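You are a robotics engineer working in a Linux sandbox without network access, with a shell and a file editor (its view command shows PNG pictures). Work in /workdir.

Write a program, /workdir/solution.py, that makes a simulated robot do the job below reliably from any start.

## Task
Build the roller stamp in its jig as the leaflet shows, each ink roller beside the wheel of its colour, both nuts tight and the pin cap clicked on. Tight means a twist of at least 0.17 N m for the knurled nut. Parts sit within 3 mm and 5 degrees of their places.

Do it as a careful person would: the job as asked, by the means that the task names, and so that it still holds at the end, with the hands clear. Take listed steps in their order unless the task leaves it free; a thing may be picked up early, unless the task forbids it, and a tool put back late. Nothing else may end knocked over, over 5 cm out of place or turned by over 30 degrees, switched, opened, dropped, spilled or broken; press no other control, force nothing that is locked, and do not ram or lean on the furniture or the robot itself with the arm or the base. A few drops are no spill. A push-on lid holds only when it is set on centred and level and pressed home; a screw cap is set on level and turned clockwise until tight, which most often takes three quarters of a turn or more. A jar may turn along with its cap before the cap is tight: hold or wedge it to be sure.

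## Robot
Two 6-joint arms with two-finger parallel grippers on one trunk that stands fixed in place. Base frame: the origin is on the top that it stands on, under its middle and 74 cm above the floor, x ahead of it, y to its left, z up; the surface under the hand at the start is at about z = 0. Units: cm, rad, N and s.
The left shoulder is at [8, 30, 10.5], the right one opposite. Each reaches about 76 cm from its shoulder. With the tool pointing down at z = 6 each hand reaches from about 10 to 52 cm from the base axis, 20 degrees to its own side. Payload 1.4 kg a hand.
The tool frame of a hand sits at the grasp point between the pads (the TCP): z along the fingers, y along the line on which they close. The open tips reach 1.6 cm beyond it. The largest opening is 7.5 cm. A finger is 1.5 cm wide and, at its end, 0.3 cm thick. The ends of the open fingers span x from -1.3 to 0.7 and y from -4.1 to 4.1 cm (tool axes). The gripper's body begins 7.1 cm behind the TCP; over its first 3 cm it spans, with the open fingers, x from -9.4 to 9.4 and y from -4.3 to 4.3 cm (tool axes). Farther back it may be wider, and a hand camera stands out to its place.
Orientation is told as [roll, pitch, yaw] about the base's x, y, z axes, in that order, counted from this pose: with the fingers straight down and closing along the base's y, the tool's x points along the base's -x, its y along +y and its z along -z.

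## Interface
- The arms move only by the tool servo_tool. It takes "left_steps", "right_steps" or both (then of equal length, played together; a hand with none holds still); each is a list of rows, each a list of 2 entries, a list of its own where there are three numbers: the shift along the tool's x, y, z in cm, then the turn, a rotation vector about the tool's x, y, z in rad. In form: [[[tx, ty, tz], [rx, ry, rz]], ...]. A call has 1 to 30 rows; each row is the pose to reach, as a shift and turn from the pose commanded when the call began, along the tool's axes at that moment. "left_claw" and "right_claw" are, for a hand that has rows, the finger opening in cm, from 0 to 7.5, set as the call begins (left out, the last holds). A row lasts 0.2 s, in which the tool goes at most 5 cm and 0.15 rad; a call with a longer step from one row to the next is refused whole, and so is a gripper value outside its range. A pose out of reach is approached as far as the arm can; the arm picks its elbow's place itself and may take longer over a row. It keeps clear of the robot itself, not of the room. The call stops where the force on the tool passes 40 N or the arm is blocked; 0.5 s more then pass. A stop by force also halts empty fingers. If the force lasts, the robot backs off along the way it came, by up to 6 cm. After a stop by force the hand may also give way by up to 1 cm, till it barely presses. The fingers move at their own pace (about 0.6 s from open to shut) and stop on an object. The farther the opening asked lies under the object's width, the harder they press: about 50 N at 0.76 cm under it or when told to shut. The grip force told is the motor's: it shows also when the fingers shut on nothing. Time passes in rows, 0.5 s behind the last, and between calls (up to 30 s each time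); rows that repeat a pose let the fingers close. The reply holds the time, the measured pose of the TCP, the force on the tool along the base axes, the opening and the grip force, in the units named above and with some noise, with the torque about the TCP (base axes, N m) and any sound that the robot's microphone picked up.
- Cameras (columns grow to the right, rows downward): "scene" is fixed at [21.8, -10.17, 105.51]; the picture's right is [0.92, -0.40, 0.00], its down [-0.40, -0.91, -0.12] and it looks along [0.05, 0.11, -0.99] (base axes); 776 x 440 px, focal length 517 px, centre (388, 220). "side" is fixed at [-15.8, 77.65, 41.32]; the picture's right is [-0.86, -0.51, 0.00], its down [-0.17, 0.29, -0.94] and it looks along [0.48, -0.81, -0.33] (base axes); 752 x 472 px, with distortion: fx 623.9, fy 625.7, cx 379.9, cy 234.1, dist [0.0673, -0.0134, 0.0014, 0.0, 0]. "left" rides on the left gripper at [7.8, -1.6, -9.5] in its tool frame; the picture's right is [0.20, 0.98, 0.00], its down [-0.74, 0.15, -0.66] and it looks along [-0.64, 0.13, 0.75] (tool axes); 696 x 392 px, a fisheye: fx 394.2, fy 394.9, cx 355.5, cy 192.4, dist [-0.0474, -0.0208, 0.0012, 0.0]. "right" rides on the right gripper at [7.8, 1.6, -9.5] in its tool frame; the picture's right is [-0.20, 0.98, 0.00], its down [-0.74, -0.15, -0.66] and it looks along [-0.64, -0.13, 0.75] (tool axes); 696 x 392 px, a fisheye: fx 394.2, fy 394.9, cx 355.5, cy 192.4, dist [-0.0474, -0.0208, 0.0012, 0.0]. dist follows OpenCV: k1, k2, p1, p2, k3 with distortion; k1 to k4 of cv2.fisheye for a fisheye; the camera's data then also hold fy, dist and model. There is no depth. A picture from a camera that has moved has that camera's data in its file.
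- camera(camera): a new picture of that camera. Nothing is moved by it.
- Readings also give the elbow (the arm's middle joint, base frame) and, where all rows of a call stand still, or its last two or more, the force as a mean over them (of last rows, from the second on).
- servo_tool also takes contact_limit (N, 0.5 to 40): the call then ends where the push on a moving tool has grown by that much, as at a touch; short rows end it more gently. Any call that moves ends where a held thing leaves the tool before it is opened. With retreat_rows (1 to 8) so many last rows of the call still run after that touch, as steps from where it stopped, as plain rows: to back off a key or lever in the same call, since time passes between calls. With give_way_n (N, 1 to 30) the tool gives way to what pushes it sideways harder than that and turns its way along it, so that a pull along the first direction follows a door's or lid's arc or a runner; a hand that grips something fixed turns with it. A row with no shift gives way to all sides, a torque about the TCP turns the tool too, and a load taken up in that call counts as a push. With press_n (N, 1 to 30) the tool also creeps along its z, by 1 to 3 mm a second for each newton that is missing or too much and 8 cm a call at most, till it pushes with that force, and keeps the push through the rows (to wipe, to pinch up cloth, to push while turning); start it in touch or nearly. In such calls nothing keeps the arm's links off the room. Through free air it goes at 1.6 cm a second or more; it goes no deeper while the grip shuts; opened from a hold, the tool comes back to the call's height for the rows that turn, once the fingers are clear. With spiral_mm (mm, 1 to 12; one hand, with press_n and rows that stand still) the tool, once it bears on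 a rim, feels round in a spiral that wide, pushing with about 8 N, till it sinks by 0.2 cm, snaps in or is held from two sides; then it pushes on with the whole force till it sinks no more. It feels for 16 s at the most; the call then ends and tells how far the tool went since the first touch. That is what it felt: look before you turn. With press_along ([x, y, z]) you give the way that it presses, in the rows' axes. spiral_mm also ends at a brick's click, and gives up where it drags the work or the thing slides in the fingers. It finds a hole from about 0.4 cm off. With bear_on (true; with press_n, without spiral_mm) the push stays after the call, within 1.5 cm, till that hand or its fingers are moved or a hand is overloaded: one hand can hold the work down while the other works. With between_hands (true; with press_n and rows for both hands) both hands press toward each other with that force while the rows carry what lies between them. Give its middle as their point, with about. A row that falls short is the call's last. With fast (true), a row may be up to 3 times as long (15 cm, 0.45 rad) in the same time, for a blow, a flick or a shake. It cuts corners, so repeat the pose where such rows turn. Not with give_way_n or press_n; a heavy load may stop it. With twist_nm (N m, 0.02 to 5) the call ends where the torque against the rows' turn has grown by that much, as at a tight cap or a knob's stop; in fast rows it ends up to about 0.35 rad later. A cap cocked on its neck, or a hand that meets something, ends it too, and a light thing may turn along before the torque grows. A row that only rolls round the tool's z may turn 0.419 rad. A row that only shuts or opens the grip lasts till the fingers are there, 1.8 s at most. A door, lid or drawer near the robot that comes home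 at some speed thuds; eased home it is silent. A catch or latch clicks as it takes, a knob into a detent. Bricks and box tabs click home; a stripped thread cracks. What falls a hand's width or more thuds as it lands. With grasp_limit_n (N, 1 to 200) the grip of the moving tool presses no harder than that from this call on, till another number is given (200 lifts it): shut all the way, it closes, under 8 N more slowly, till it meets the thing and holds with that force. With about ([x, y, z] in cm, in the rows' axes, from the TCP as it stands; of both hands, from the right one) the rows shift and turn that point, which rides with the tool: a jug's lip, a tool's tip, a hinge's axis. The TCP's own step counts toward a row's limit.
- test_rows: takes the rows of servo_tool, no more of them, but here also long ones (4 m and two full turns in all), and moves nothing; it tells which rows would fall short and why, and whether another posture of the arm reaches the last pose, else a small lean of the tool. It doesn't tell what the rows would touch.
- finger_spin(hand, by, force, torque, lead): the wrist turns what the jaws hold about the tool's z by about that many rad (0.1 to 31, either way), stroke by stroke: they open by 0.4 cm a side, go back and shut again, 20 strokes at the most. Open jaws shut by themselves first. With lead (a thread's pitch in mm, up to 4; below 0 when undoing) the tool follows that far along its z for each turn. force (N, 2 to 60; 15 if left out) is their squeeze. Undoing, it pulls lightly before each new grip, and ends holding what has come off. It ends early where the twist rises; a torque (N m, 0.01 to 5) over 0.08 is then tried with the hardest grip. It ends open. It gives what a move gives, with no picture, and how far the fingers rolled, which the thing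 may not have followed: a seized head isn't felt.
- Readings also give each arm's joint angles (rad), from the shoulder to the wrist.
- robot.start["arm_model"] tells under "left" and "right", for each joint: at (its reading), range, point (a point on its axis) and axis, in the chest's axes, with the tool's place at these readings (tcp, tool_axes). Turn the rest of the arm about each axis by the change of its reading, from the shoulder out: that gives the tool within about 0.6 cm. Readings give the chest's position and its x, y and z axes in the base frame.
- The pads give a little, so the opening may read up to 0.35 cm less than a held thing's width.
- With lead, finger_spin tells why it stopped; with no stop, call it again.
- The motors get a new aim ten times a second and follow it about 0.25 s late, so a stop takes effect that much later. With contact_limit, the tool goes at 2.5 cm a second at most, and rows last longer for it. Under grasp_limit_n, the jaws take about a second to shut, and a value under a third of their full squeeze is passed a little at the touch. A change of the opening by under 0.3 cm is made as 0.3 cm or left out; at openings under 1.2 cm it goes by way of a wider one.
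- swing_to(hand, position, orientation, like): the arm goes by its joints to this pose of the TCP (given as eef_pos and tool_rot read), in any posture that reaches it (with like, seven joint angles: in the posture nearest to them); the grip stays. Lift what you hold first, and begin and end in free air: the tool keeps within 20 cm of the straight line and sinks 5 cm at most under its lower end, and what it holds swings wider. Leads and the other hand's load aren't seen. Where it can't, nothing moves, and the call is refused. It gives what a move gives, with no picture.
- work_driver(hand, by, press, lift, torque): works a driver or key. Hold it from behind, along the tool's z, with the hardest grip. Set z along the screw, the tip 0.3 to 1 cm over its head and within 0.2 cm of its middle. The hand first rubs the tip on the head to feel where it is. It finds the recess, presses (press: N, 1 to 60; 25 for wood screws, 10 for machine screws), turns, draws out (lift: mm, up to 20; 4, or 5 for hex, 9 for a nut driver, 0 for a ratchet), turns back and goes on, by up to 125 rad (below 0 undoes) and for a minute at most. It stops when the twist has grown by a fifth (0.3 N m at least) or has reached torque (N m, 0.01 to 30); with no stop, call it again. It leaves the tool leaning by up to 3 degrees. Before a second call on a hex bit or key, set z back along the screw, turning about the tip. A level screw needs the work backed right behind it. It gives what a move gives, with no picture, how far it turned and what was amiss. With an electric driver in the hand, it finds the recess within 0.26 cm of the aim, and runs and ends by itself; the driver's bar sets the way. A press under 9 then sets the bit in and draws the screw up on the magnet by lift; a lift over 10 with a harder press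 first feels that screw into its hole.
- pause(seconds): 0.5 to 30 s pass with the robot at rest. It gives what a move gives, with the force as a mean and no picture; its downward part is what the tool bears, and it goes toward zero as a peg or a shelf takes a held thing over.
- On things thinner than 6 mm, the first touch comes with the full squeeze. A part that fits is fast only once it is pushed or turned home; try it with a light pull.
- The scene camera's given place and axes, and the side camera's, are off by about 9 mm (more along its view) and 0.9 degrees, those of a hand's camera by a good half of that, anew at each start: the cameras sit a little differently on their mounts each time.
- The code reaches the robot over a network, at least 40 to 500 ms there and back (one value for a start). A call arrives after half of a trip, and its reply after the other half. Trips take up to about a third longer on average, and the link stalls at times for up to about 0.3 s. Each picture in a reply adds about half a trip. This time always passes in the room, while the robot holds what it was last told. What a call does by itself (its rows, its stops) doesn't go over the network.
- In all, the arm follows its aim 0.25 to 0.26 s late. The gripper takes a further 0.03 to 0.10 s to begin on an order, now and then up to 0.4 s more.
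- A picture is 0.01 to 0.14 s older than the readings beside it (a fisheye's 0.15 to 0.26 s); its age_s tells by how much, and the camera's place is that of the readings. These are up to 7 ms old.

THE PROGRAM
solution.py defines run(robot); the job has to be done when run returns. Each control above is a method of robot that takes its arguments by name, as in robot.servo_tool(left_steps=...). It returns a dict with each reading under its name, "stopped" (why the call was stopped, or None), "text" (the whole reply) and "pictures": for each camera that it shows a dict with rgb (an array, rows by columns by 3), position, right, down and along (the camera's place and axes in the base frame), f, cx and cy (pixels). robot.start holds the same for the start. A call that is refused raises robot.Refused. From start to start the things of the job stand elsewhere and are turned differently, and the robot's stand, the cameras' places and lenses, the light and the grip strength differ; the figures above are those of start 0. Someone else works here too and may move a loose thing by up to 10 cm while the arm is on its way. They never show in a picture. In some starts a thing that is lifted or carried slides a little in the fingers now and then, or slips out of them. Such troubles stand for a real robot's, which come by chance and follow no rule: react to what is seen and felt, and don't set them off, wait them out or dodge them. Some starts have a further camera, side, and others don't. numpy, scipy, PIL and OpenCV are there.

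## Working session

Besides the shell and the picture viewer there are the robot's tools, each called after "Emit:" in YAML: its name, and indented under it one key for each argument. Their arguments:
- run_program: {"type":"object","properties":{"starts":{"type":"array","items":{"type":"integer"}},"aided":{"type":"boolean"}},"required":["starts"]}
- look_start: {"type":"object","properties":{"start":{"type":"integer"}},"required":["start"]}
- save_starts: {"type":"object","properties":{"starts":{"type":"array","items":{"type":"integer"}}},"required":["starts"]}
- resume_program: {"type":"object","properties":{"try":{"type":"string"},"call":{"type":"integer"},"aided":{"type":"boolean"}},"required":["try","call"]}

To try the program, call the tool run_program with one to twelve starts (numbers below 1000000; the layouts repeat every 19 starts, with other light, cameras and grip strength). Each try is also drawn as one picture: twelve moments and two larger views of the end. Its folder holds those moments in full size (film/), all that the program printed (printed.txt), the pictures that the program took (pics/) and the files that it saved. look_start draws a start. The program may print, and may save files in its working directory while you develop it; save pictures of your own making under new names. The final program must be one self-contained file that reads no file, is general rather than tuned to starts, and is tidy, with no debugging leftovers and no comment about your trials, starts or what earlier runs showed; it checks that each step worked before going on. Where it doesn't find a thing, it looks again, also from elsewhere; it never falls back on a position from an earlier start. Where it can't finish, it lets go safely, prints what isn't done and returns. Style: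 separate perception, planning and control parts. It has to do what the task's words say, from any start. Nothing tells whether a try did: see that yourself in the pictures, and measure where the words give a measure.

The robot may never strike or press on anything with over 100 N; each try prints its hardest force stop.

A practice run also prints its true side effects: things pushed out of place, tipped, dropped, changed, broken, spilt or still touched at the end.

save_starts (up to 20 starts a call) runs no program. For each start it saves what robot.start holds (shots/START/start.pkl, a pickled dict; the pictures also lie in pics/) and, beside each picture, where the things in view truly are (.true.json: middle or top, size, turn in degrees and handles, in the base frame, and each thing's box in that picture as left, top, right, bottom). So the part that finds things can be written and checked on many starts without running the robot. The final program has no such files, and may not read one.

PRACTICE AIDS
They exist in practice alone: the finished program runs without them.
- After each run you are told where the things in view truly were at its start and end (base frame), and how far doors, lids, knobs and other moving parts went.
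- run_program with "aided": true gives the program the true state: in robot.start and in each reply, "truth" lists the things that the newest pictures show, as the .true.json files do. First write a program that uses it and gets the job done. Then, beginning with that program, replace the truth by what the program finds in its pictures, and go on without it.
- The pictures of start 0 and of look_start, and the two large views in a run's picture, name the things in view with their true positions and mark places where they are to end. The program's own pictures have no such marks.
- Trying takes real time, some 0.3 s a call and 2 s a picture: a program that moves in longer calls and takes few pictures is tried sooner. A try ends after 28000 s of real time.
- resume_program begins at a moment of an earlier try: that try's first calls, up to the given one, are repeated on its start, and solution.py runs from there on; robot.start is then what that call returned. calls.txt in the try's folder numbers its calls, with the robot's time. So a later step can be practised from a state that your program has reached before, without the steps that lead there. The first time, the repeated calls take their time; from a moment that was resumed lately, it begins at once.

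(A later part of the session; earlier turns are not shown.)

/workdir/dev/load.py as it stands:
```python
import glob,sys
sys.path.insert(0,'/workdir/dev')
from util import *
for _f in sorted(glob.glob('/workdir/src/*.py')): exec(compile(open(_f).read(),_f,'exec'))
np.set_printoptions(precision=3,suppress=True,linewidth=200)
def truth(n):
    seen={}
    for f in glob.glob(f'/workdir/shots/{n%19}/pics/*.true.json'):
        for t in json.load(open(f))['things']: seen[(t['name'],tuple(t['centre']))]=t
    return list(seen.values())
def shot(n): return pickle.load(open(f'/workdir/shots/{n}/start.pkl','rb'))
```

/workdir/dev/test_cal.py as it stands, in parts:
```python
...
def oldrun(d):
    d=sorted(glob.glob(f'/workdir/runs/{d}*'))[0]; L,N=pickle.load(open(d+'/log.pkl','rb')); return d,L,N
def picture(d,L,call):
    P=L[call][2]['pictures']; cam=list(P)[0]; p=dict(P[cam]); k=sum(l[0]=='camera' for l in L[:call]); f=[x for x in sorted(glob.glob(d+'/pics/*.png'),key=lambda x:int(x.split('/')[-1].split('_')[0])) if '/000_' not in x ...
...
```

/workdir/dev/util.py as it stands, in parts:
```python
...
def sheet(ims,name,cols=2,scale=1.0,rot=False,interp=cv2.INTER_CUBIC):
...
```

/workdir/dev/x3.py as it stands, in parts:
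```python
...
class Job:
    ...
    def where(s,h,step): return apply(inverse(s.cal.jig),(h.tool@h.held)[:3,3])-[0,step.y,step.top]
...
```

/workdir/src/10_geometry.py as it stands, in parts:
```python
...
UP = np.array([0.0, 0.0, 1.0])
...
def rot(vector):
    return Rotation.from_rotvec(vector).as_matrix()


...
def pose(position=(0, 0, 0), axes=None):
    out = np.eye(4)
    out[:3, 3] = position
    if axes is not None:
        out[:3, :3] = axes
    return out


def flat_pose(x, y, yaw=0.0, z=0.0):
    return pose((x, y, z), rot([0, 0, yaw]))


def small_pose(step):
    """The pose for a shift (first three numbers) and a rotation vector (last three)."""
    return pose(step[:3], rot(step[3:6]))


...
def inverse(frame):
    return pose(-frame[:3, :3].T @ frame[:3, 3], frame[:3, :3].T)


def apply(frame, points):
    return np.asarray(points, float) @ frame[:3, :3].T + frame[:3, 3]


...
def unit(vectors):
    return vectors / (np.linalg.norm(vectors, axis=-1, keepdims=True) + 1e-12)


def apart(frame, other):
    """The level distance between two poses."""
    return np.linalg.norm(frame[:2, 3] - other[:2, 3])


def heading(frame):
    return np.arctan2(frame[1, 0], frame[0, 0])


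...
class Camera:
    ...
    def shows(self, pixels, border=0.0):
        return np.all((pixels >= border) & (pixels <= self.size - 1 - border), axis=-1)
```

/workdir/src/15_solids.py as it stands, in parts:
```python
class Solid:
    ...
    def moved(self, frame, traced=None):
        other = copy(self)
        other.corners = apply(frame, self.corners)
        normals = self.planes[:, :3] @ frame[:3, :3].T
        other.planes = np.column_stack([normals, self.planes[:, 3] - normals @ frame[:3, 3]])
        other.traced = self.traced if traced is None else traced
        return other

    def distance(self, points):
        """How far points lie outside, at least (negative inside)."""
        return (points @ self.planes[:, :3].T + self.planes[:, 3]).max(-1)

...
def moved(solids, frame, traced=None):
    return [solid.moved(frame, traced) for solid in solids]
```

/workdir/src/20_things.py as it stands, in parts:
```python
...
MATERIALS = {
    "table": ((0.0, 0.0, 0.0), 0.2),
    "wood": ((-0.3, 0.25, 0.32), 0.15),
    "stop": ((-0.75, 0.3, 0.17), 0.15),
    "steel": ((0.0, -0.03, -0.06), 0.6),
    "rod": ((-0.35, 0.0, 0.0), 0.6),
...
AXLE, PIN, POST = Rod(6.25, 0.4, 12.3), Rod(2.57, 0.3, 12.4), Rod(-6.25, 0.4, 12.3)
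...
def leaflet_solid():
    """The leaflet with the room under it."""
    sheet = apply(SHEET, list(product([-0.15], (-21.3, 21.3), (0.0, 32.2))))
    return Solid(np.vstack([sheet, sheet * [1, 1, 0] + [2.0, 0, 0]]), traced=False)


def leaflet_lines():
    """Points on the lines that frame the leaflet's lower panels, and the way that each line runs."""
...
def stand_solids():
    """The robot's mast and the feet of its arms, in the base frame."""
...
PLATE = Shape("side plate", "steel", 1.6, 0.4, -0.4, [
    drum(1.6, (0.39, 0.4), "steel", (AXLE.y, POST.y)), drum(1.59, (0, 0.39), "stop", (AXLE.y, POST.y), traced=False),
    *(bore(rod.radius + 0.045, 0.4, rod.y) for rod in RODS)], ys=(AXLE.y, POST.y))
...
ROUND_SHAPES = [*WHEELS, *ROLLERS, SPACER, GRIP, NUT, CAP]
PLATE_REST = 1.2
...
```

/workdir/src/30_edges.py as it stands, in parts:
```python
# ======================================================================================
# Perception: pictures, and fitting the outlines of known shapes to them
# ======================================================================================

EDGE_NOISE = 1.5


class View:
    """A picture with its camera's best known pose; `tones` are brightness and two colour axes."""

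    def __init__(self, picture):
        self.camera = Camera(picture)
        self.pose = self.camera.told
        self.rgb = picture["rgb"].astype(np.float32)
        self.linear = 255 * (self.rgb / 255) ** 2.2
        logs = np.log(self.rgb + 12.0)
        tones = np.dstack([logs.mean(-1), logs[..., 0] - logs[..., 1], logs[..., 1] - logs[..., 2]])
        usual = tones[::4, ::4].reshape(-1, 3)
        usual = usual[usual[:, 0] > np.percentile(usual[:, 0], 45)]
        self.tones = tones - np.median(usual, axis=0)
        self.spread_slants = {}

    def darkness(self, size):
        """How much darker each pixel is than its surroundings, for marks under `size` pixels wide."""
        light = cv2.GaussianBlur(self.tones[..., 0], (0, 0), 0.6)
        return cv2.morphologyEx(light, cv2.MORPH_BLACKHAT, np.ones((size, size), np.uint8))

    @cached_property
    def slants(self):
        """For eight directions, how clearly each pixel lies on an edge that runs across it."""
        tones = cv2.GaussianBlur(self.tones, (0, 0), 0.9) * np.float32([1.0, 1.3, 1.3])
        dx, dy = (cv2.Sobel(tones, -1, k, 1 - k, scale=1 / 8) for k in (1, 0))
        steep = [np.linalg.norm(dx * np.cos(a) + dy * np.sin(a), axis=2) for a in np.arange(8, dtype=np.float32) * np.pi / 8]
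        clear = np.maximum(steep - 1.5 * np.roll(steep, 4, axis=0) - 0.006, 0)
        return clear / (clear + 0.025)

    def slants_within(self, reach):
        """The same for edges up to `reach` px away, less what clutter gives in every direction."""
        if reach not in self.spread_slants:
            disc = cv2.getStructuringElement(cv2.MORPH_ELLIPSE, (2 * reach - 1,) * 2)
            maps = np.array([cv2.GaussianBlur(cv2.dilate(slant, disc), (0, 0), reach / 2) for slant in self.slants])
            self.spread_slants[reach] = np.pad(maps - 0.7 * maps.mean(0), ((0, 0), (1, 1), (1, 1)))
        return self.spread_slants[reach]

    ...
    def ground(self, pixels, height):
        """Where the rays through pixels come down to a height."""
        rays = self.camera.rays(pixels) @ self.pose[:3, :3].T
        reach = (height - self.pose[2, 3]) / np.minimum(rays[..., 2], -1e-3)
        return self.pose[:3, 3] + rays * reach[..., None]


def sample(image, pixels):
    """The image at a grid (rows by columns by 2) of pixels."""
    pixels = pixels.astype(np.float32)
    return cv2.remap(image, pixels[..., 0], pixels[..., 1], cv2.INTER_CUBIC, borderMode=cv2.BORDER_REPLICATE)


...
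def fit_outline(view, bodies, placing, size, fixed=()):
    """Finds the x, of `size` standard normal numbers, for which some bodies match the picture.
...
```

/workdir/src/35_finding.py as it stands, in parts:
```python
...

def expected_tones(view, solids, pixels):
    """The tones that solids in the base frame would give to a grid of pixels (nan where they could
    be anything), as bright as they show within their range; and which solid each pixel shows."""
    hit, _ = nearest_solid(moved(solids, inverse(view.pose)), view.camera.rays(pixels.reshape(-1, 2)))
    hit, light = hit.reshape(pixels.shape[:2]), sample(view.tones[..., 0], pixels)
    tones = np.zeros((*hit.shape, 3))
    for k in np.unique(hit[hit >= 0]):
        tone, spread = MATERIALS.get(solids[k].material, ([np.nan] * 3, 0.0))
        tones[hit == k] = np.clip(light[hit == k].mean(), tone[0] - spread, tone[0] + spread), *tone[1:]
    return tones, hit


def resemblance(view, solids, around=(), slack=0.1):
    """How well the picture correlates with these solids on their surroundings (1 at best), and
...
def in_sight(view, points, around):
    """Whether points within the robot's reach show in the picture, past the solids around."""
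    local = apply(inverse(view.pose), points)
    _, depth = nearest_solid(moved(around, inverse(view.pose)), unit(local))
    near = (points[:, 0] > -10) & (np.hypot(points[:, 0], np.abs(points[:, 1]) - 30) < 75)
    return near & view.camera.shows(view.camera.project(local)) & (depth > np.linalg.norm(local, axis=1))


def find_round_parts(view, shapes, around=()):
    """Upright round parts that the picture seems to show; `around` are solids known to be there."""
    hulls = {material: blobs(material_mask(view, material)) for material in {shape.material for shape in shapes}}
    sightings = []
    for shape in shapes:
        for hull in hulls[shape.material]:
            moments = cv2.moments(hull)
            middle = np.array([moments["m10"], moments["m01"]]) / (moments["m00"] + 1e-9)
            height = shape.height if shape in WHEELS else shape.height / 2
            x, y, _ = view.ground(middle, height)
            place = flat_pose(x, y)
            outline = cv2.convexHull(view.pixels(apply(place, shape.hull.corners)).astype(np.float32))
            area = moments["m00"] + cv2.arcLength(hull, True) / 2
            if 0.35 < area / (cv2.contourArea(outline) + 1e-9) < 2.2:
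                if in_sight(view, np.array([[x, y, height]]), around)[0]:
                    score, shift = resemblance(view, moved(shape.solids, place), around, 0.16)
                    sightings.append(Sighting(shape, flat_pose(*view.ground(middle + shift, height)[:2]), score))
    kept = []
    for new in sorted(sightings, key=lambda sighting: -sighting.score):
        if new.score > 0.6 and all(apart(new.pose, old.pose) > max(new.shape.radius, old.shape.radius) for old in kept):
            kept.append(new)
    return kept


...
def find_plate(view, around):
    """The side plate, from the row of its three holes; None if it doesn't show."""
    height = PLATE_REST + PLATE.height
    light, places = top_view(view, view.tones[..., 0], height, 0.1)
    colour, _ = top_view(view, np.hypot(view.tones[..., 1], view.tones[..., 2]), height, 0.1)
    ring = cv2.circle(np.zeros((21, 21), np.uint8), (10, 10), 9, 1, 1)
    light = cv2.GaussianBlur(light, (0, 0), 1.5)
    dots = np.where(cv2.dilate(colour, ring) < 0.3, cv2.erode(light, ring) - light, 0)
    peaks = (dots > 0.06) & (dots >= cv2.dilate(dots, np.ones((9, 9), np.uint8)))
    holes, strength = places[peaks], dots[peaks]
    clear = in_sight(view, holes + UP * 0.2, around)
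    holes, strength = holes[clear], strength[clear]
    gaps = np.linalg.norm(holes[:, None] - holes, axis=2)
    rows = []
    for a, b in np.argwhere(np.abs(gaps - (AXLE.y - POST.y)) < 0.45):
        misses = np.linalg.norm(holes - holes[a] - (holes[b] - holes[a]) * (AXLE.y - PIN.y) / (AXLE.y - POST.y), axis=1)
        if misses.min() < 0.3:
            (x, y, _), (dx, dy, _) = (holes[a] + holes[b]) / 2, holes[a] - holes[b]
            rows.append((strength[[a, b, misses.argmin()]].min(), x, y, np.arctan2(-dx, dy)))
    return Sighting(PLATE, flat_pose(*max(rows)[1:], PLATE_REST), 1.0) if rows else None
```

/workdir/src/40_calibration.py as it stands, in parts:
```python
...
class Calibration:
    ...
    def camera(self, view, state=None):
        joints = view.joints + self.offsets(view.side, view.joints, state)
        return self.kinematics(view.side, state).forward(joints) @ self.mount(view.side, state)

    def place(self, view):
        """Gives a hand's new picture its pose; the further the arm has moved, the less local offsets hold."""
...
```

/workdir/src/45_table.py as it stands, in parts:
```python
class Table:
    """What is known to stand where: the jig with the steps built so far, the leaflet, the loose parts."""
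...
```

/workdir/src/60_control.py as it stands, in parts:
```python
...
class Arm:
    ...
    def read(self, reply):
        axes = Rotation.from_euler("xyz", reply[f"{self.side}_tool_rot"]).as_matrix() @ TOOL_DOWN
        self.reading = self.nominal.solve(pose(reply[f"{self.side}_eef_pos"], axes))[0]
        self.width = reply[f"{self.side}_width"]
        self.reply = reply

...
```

View /tmp/a.png

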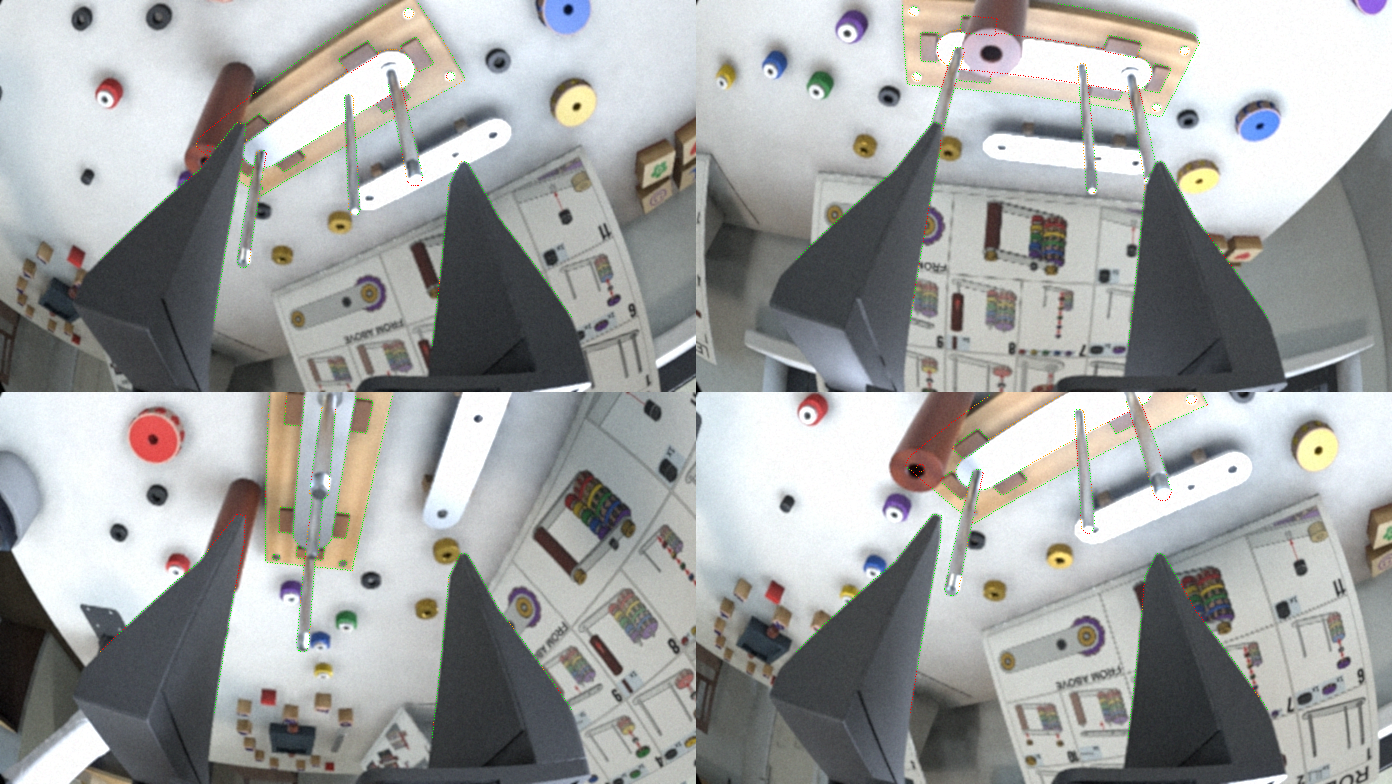

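```bash
cd /workdir && python3 - <<'E'
old=open('src/35_finding.py').read()
def part(a,b): return old[old.index(a):old.index(b)]
s='''# ======================================================================================
# Perception: finding things on the table
# ======================================================================================

Sighting = namedtuple("Sighting", "shape pose score")


def top_view(view, height, step):
    """The tones as seen from above on the plane at a height, where they show, and each pixel's place."""
    x, y = np.meshgrid(np.arange(-5, 72, step), np.arange(-62, 78, step))
    places = np.stack([x, y, np.full_like(x, height)], -1)
    pixels = view.pixels(places)
    return sample(view.tones, pixels), view.camera.shows(pixels), places


def disc(radius):
    return cv2.getStructuringElement(cv2.MORPH_ELLIPSE, (2 * round(radius) + 1,) * 2)


def peaks(image, least, radius, most):
    """The rows and columns of an image's highest local peaks."""
    found = np.argwhere((image > least) & (image >= cv2.dilate(image, disc(radius))))
    return tuple(found[np.argsort(-image[tuple(found.T)])[:most]].T)


def material_mask(tones, material, step):
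    """The pixels of a top view that may show a material."""
    tones = cv2.GaussianBlur(tones, (0, 0), 0.15 / step)
    if material == "black":
        darkness = cv2.morphologyEx(tones[..., 0], cv2.MORPH_BLACKHAT, np.ones((round(5 / step),) * 2, np.uint8))
        return (darkness > 0.42) & (tones[..., 0] < -0.45) & (np.hypot(tones[..., 1], tones[..., 2]) < 0.25)
    hue = unit(np.array(MATERIALS[material][0][1:]))
    along, across = tones[..., 1:] @ hue, tones[..., 1:] @ [-hue[1], hue[0]]
    return (along > (0.13 if material == "brown" else 0.2)) & (np.abs(across) < 0.04 + 0.22 * along)


'''+part("def expected_tones","def find_round_parts")+'''def find_round_parts(view, shapes, around, step=0.2):
    """Upright round parts that the picture seems to show; `around` are solids known to be there."""
    tops = {height: top_view(view, height, step) for height in (0.9, 4.5, 7.5)}
    sightings = []
    for shape in shapes:
        patch = np.mean([material_mask(tones, shape.material, step) & shown
                         for height, (tones, shown, _) in tops.items() if height < max(shape.height, 1)], axis=0)
        core, halo = (cv2.filter2D(patch, -1, kernel / kernel.sum())
                      for kernel in (disc(shape.radius / step), disc((shape.radius + 1) / step)))
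        places = tops[0.9][2][peaks(cv2.GaussianBlur(core - halo, (0, 0), 0.3 / step), 0.1, shape.radius / step, 25)]
        places[:, 2] = shape.height / 2
        for middle in places[in_sight(view, places, around)]:
            score, shift = resemblance(view, moved(shape.solids, flat_pose(*middle[:2])), around, 0.16)
            sightings.append(Sighting(shape, flat_pose(*view.ground(view.pixels(middle) + shift, middle[2])[:2]), score))
    return distinct([sighting for sighting in sightings if sighting.score > 0.6])


def overlap(part, other):
    return max(a.shape.hull.moved(a.pose).distance(np.r_[b.pose[:2, 3], a.pose[2, 3] + 0.2])
               for a, b in ((part, other), (other, part))) < 0 or apart(part.pose, other.pose) < max(part.shape.radius, other.shape.radius)


def distinct(sightings):
    """The best of each group of sightings that claim the same place."""
    kept = []
    for new in sorted(sightings, key=lambda sighting: -sighting.score):
        if all(apart(new.pose, old.pose) > max(new.shape.radius, old.shape.radius) for old in kept):
            kept.append(new)
    return kept


def find_jig(view, step=0.3):
    """The pose of the jig's wooden board, but for half a turn; None if it doesn't show."""
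    tones, shown, places = top_view(view, 1.0, step)
    wood = np.float32(material_mask(tones, "wood", step) & shown)
    evidence = (shown & (tones[..., 0] > -0.85)) * (2 * wood - 1)
    grid = np.stack(np.meshgrid(*[np.arange(-45, 46) * step] * 2, [0.0]), -1)[:, :, 0]
    best = []
    for yaw in np.arange(-np.pi / 2, np.pi / 2, 0.04):
        x, y, _ = np.abs(np.moveaxis(grid @ rot(UP * yaw), -1, 0))
        board, rim = (x < 4.0) & (y < 10.5), (x < 5.5) & (y < 12.0)
        sign = np.where(board, (x > 2.8) | (y > 9.0), -1.0 * rim).astype(np.float32)
        scores = cv2.filter2D(evidence, -1, sign, borderType=cv2.BORDER_CONSTANT)
        filled = cv2.filter2D(wood, -1, np.maximum(sign, 0), borderType=cv2.BORDER_CONSTANT) / np.maximum(sign, 0).sum()
        scores = np.where(filled > 0.35, scores / np.abs(sign).sum(), 0)
        best.append((scores.max(), *places.reshape(-1, 3)[scores.argmax(), :2], yaw))
    return flat_pose(*max(best)[1:]) if max(best)[0] > 0.4 else None


def find_leaflet(view, jig):
    """The leaflet that stands beyond the jig, from the lines of its print."""
    points, ways = leaflet_lines()
    shifts = np.array(list(product(np.arange(12, 24, 0.3), np.arange(-20, 20, 0.4), [0.0]))) + jig[:3, 3]
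    lines, best = view.slants_within(2), []
    for yaw in np.arange(-0.3, 0.3, 0.02):
        turned = apply(flat_pose(0, 0, yaw), np.array([points, points + ways]))
        dx, dy = np.diff(view.pixels(turned + shifts.mean(0)), axis=0)[0].T
        slant = np.round(np.arctan2(dx, -dy) * 8 / np.pi).astype(int) % 8
        column, row = np.clip(view.pixels(turned[0] + shifts[:, None]) + 1.5, 0, view.camera.size + 1).astype(int).T
        scores = lines[slant[:, None], row, column].mean(0)
        best.append((scores.max(), *shifts[scores.argmax(), :2], yaw))
    return flat_pose(*max(best)[1:]), max(best)[0]


def find_plate(view, around, step=0.1):
    """The side plate, from the row of its three holes and its outline; an empty list if it doesn't show."""
    tones, shown, places = top_view(view, PLATE_REST + PLATE.height, step)
    ring = cv2.circle(np.zeros((21, 21), np.uint8), (10, 10), 9, 1, 1)
    light, colour = cv2.GaussianBlur(tones[..., 0], (0, 0), 1.5), np.hypot(tones[..., 1], tones[..., 2])
    dots = np.where(shown & (cv2.dilate(colour, ring) < 0.3), cv2.erode(light, ring) - light, 0)
    found = peaks(dots, 0.04, 4, 600)
    clear = in_sight(view, places[found] + UP * 0.2, around)
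    holes, strength = places[found][clear], dots[found][clear]
    rows = []
    for a, b in np.argwhere(np.abs(np.linalg.norm(holes[:, None] - holes, axis=2) - (AXLE.y - POST.y)) < 0.45):
        misses = np.linalg.norm(holes - holes[a] - (holes[b] - holes[a]) * (AXLE.y - PIN.y) / (AXLE.y - POST.y), axis=1)
        if misses.min() < 0.35:
            (x, y, _), (dx, dy, _) = (holes[a] + holes[b]) / 2, holes[a] - holes[b]
            rows.append((strength[[a, b, misses.argmin()]].min(), x, y, np.arctan2(-dx, dy)))
    sightings = []
    for _, *rough in sorted(rows)[-5:]:
        def at(x):
            return flat_pose(*(rough + x * [0.15, 0.15, 0.02]), PLATE_REST)

        fit = fit_outline(view, [PLATE.solids], lambda x: [inverse(view.pose) @ at(x)], 3, moved(around, inverse(view.pose)))
        sightings += [Sighting(PLATE, at(fit.x), fit.support)] if fit.support > 0.45 and fit.count > 30 else []
    return distinct(sightings)
'''
s=s[:s.index("def overlap")]+s[s.index("def distinct"):]
open('src/35_finding.py','w').write(s)
e=open('src/30_edges.py').read()
e=e[:e.index("    def darkness")]+e[e.index("    @cached_property"):]
e=e.replace("""            disc = cv2.getStructuringElement(cv2.MORPH_ELLIPSE, (2 * reach - 1,) * 2)
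            maps = np.array([cv2.GaussianBlur(cv2.dilate(slant, disc), (0, 0), reach / 2) for slant in self.slants])""","""            maps = np.array([cv2.GaussianBlur(cv2.dilate(slant, disc(reach - 1)), (0, 0), reach / 2) for slant in self.slants])""")
open('src/30_edges.py','w').write(e)
E
cat > dev/test_find.py <<'E'
exec(open('/workdir/dev/test_cal.py').read().split("ims=[]")[0])
def name(t): return t['name'].replace(' picture','').replace(' ink','').replace(' ring','').replace('wooden ','')
ims=[]
for a in sys.argv[1:]:
    t0=time.time()
    if '_' in a: d,L,N=oldrun(a); n=int(a.split('start')[1]); v=View(picture(d,L,[i for i,l in enumerate(L) if l[1].get('camera')=='scene'][0]))
    else: n=int(a); v=View(shot(n)['pictures']['scene'])
    tr=truth(n); pl=np.array([t['centre'] for t in tr if t['name']=='side plate'][0]); J=flat_pose(*(pl[:2]-[10,4]))
    jig=find_jig(v)
    if jig is None: print(n,'no jig'); continue
    sg=np.array([1,1,1.5,.016,.016,.016]); fit=fit_outline(v,[Table.BOARD+Table.FRAME],lambda x:[inverse(v.pose@small_pose(x*sg))@J],6); v.pose=v.pose@small_pose(fit.x*sg)
    t1=time.time(); lf,ls=find_leaflet(v,J); t2=time.time()
    around=moved(Table.BOARD+Table.FRAME,J,False)+[leaflet_solid().moved(lf)]+stand_solids()
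    P=find_plate(v,around); t3=time.time()
    if P: around+=moved(PLATE.solids,P[0].pose)
    S=find_round_parts(v,ROUND_SHAPES,around); t4=time.time()
    out=[];good=[]
    for s in S:
        d=[np.linalg.norm(s.pose[:2,3]-t['centre'][:2]) for t in tr if name(t)==s.shape.name]
        if d and min(d)<1.5: good.append((s.shape.name[:6],round(s.score,2),round(min(d),1)))
        else: out.append('%s(%.0f,%.0f)%.0f'%(s.shape.name[:3],*s.pose[:2,3],100*s.score))
    miss=[name(t) for t in tr if 'plate' not in t['name'] and not any(s.shape.name==name(t) and np.linalg.norm(s.pose[:2,3]-t['centre'][:2])<1.5 for s in S)]
    print(n,'%.2f'%fit.support,'L%.1f,%.1f,%.2f:%.2f'%(*(lf-J)[:2,3],heading(lf),ls),'P',*['%.1f:%.2f'%(np.linalg.norm(p.pose[:2,3]-pl[:2]),p.score) for p in P[:2]],'|',*min(good,key=lambda g:g[1])[:2],max(g[2] for g in good),miss or '',*out)
    im=v.rgb.astype(np.uint8)
    for u in v.pixels(apply(lf,leaflet_lines()[0])): cv2.circle(im,tuple(u.astype(int).tolist()),2,(255,0,0),-1)
    ims.append(im)
print(t1-t0,t2-t1,t3-t2,t4-t3); sheet(ims,'/tmp/a.png',5,0.4)
E
python3 dev/test_find.py $(seq 0 18) 010_start0 010_start1 010_start2 010_start15
```

```text
0 0.95 L16.2,-0.0,0.00:0.39 P 0.0:1.00 | grip 0.63 0.3  pin(18,-27)95 nut(42,-5)92 nut(46,-9)90 pin(67,-61)70 pin(53,33)69 pin(45,39)68 pin(13,52)65 spa(54,37)62 gre(61,31)61
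1 0.91 L17.4,-2.8,0.02:0.41 P 0.0:1.00 | purple 0.71 0.3 ['spacer', 'spacer', 'grip'] pin(24,-21)95 nut(46,-4)80 nut(47,-13)78 pin(20,-1)66 red(30,-0)66 gre(61,31)63 pin(57,34)63 pin(61,49)62 spa(45,-29)60
2 0.86 L16.2,-0.0,0.00:0.42 P 0.1:1.00 49.4:0.51 | purple 0.69 0.8 ['spacer'] pin(17,-23)93 nut(47,-15)73 pin(43,29)72 nut(47,-5)71 pin(60,-32)68 spa(48,-30)67 pin(27,-48)66 pin(42,12)64 spa(55,-56)62
3 0.91 L15.3,-0.0,0.06:0.36 P 0.0:1.00 | grip 0.73 0.3  pin(35,-30)95 nut(43,-18)82 nut(44,-6)77 pin(61,32)75 pin(62,-33)74 spa(50,-30)66 pin(56,38)62 pin(58,-40)61
4 0.91 L16.2,-0.0,0.02:0.42 P 0.0:1.00 | grip 0.69 0.3  nut(41,-9)91 nut(45,-15)90 pin(11,-16)88 red(30,-39)63 pin(2,42)60
5 0.89 L15.9,0.8,0.00:0.41 P 0.0:1.00 | spacer 0.74 0.1 ['blue wheel', 'grip'] pin(13,-24)91 nut(42,-18)81 nut(43,-4)73 pin(57,31)62 spa(46,-29)61
6 0.86 L16.8,0.8,-0.02:0.40 P 0.0:1.00 27.0:0.46 | grip 0.64 0.5  pin(28,-22)94 nut(40,-5)77 nut(48,-8)71 pin(69,-59)62
7 0.92 L17.1,-2.0,0.02:0.42 P 0.0:1.00 | grip 0.65 0.3  pin(11,-14)94 nut(48,-13)85 nut(45,-5)83 red(20,-4)66 spa(49,-27)61 pin(59,34)61
8 0.95 L16.2,-0.4,-0.06:0.42 P 0.1:0.98 | blue r 0.66 0.3 ['spacer', 'spacer', 'grip'] pin(4,-11)96 nut(41,-16)95 nut(39,-11)93 gre(56,26)65
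9 0.96 L16.2,-0.0,0.00:0.40 P 0.1:1.00 | grip 0.71 0.3 ['spacer'] pin(27,-26)95 nut(43,-5)90 nut(45,-16)88 red(42,-27)65 gre(61,31)60
10 0.96 L16.2,-0.0,0.00:0.43 P 0.0:1.00 | yellow 0.69 0.6 ['blue wheel'] nut(42,0)92 nut(46,-5)90 pin(27,-24)89 spa(57,39)68 red(30,-34)65 gre(61,36)61
11 0.95 L16.8,-1.6,-0.02:0.35 P 0.0:0.95 | purple 0.67 1.4 ['yellow wheel', 'spacer'] pin(24,-16)94 nut(47,5)94 nut(48,-0)92 pin(69,-58)77 pin(69,-48)69 pin(48,39)64 pin(66,-52)64 red(30,-29)62 spa(19,54)61
12 0.88 L17.1,-0.0,-0.02:0.44 P 0.0:1.00 | purple 0.67 0.4 ['blue wheel'] nut(42,-5)90 nut(47,-6)87 pin(15,-24)85 pin(8,38)84 red(30,-39)73 spa(20,-51)60
13 0.51 L14.7,-1.6,-0.02:0.32 P | green  0.61 0.3 ['spacer'] pin(8,3)93 nut(45,4)93 nut(45,14)92 pin(3,36)75 red(62,58)71 red(30,-19)70 gre(61,51)65 pin(10,70)64 red(15,11)61
14 0.94 L17.1,-1.2,-0.02:0.39 P 0.0:1.00 36.3:0.46 | purple 0.66 0.3 ['blue wheel'] pin(21,-17)95 nut(42,-22)89 nut(49,-2)78 spa(19,-51)63 gre(61,26)63 pin(58,-37)61 red(62,33)61 pin(51,36)60
15 0.95 L16.5,-2.0,0.00:0.41 P 0.1:1.00 | grip 0.64 0.3  pin(23,-17)95 nut(44,-14)74 nut(45,-8)72 spa(38,-54)67 spa(61,42)61
16 0.93 L16.2,-0.0,0.00:0.42 P 0.1:1.00 | grip 0.66 0.4 ['spacer'] pin(22,-13)96 nut(44,-15)91 nut(41,-5)88 gre(61,31)68 pin(51,37)65 pin(11,46)63 red(35,-37)62 pin(57,31)61
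17 0.95 L16.2,-4.8,0.06:0.40 P 0.0:1.00 | grip 0.74 0.4  nut(40,-22)92 nut(40,-11)91 pin(15,-14)85 gre(56,26)63
18 0.95 L17.1,0.4,0.00:0.38 P 0.1:1.00 | purple 0.67 0.4 ['spacer', 'spacer', 'purple wheel'] pin(24,-0)94 pin(68,-57)74 pin(8,-39)73 nut(47,5)72 pin(68,-27)70 red(44,-54)70 gri(29,-9)69 nut(48,23)67 red(62,68)62 spa(46,-28)60
0 0.96 L16.2,-0.0,0.00:0.39 P 0.0:1.00 | purple 0.67 0.3  pin(18,-27)95 nut(42,-5)91 nut(46,-9)89 pin(67,-61)69 gri(29,-39)68 gre(61,31)62
1 0.91 L17.4,-2.8,0.02:0.41 P 0.0:1.00 | grip 0.66 0.9 ['spacer'] pin(24,-21)95 nut(46,-4)80 nut(47,-13)78 red(30,-39)70 red(62,38)69 gre(61,31)62
2 0.84 L16.2,-0.0,0.00:0.42 P 0.0:1.00 63.9:0.46 | grip 0.75 0.3  pin(17,-23)92 nut(47,-15)73 nut(47,-5)72 red(30,-39)68 red(62,38)60
15 0.95 L16.5,-2.0,0.00:0.41 P 0.1:1.00 | green  0.79 0.4  pin(23,-17)95 nut(44,-14)75 nut(45,-7)74 spa(38,-54)67 red(62,39)60
1.0376360416412354 2.009228467941284 0.1705927848815918 0.8822512626647949
```

```bash
cd /workdir && ls -la . src dev | head -100 && wc -l src/*.py
```

```text
.:
total 160
drwxr-xr-x  8 agent agent   4096 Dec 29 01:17 .
drwxr-xr-x 22 root  root    4096 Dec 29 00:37 ..
-rw-r--r--  1 agent agent    176 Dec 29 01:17 build.py
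drwxr-xr-x  3 agent agent   4096 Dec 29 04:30 dev
drwxr-xr-x  2 agent agent   4096 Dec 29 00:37 pics
drwxr-xr-x 20 agent agent   4096 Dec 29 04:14 runs
drwxr-xr-x 21 agent agent   4096 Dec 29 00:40 shots
-rw-r--r--  1 agent agent 124020 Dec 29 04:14 solution.py
drwxr-xr-x  2 agent agent   4096 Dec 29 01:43 src
drwxr-xr-x  3 agent agent   4096 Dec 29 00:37 start0

dev:
total 252
drwxr-xr-x 3 agent agent  4096 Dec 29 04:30 .
drwxr-xr-x 8 agent agent  4096 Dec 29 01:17 ..
-rw-r--r-- 1 agent agent  1713 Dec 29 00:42 base.py
-rw-r--r-- 1 agent agent  1045 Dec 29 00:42 e1.py
-rw-r--r-- 1 agent agent  1699 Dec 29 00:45 e2.py
-rw-r--r-- 1 agent agent  1272 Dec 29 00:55 e3.py
-rw-r--r-- 1 agent agent  1932 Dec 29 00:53 fitk.py
-rw-r--r-- 1 agent agent  1549 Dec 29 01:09 fitk2.py
-rw-r--r-- 1 agent agent  2159 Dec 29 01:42 fitk3.py
-rw-r--r-- 1 agent agent  2917 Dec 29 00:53 gauge.py
-rw-r--r-- 1 agent agent  4697 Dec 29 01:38 geo_all.py
-rw-r--r-- 1 agent agent  2029 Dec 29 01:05 geo_finger.py
-rw-r--r-- 1 agent agent  3654 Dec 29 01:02 geo_jig.py
-rw-r--r-- 1 agent agent  3132 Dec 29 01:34 geo_parts.py
-rw-r--r-- 1 agent agent  1147 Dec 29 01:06 geo_rods.py
-rw-r--r-- 1 agent agent  2360 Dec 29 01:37 geofit.py
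-rw-r--r-- 1 agent agent   601 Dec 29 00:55 goq.py
-rw-r--r-- 1 agent agent  1545 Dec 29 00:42 kin.py
-rw-r--r-- 1 agent agent  1967 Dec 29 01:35 landmarks.py
-rw-r--r-- 1 agent agent   507 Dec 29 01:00 load.py
-rw-r--r-- 1 agent agent   801 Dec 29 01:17 logging_robot.py
-rw-r--r-- 1 agent agent   439 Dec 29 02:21 mkresume.py
-rw-r--r-- 1 agent agent   704 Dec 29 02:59 nutlib.py
-rw-r--r-- 1 agent agent   152 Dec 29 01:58 r3.py
-rw-r--r-- 1 agent agent  1997 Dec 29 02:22 r4.py
-rw-r--r-- 1 agent agent  1068 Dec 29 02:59 r5.py
-rw-r--r-- 1 agent agent  2091 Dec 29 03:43 r6.py
-rw-r--r-- 1 agent agent   877 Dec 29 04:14 r7.py
-rw-r--r-- 1 agent agent 56115 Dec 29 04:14 resume_data.py
-rw-r--r-- 1 agent agent  4838 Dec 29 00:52 sfm.py
-rw-r--r-- 1 agent agent 14530 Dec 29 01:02 sfm_poses.pkl
-rw-r--r-- 1 agent agent  2055 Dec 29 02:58 show.py
drwxr-xr-x 2 agent agent  4096 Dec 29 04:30 src_old
-rw-r--r-- 1 agent agent  1699 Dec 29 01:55 stiff.py
-rw-r--r-- 1 agent agent  1624 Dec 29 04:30 test_cal.py
-rw-r--r-- 1 agent agent  2032 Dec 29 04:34 test_find.py
-rw-r--r-- 1 agent agent  1745 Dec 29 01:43 test_plan.py
-rw-r--r-- 1 agent agent   789 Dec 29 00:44 util.py
-rw-r--r-- 1 agent agent   538 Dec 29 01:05 views5.py
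-rw-r--r-- 1 agent agent   730 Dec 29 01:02 viz.py
-rw-r--r-- 1 agent agent  1297 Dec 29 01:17 x1.py
-rw-r--r-- 1 agent agent  7166 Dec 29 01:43 x2.py
-rw-r--r-- 1 agent agent  7792 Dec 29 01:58 x3.py

src:
total 88
drwxr-xr-x 2 agent agent 4096 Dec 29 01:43 .
drwxr-xr-x 8 agent agent 4096 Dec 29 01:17 ..
-rw-r--r-- 1 agent agent  319 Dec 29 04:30 00_header.py
-rw-r--r-- 1 agent agent 8002 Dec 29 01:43 10_geometry.py
-rw-r--r-- 1 agent agent 3333 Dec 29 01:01 15_solids.py
-rw-r--r-- 1 agent agent 7366 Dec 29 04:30 20_things.py
-rw-r--r-- 1 agent agent 9880 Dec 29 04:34 30_edges.py
-rw-r--r-- 1 agent agent 9270 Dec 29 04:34 35_finding.py
-rw-r--r-- 1 agent agent 6005 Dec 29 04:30 40_calibration.py
-rw-r--r-- 1 agent agent 1477 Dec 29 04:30 45_table.py
-rw-r--r-- 1 agent agent 7755 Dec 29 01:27 50_planning.py
-rw-r--r-- 1 agent agent 4697 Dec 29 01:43 60_control.py
-rw-r--r-- 1 agent agent 3492 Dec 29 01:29 65_hand.py
   13 src/00_header.py
  187 src/10_geometry.py
   67 src/15_solids.py
  151 src/20_things.py
  179 src/30_edges.py
  160 src/35_finding.py
  126 src/40_calibration.py
   30 src/45_table.py
  135 src/50_planning.py
   93 src/60_control.py
   68 src/65_hand.py
 1209 total
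```

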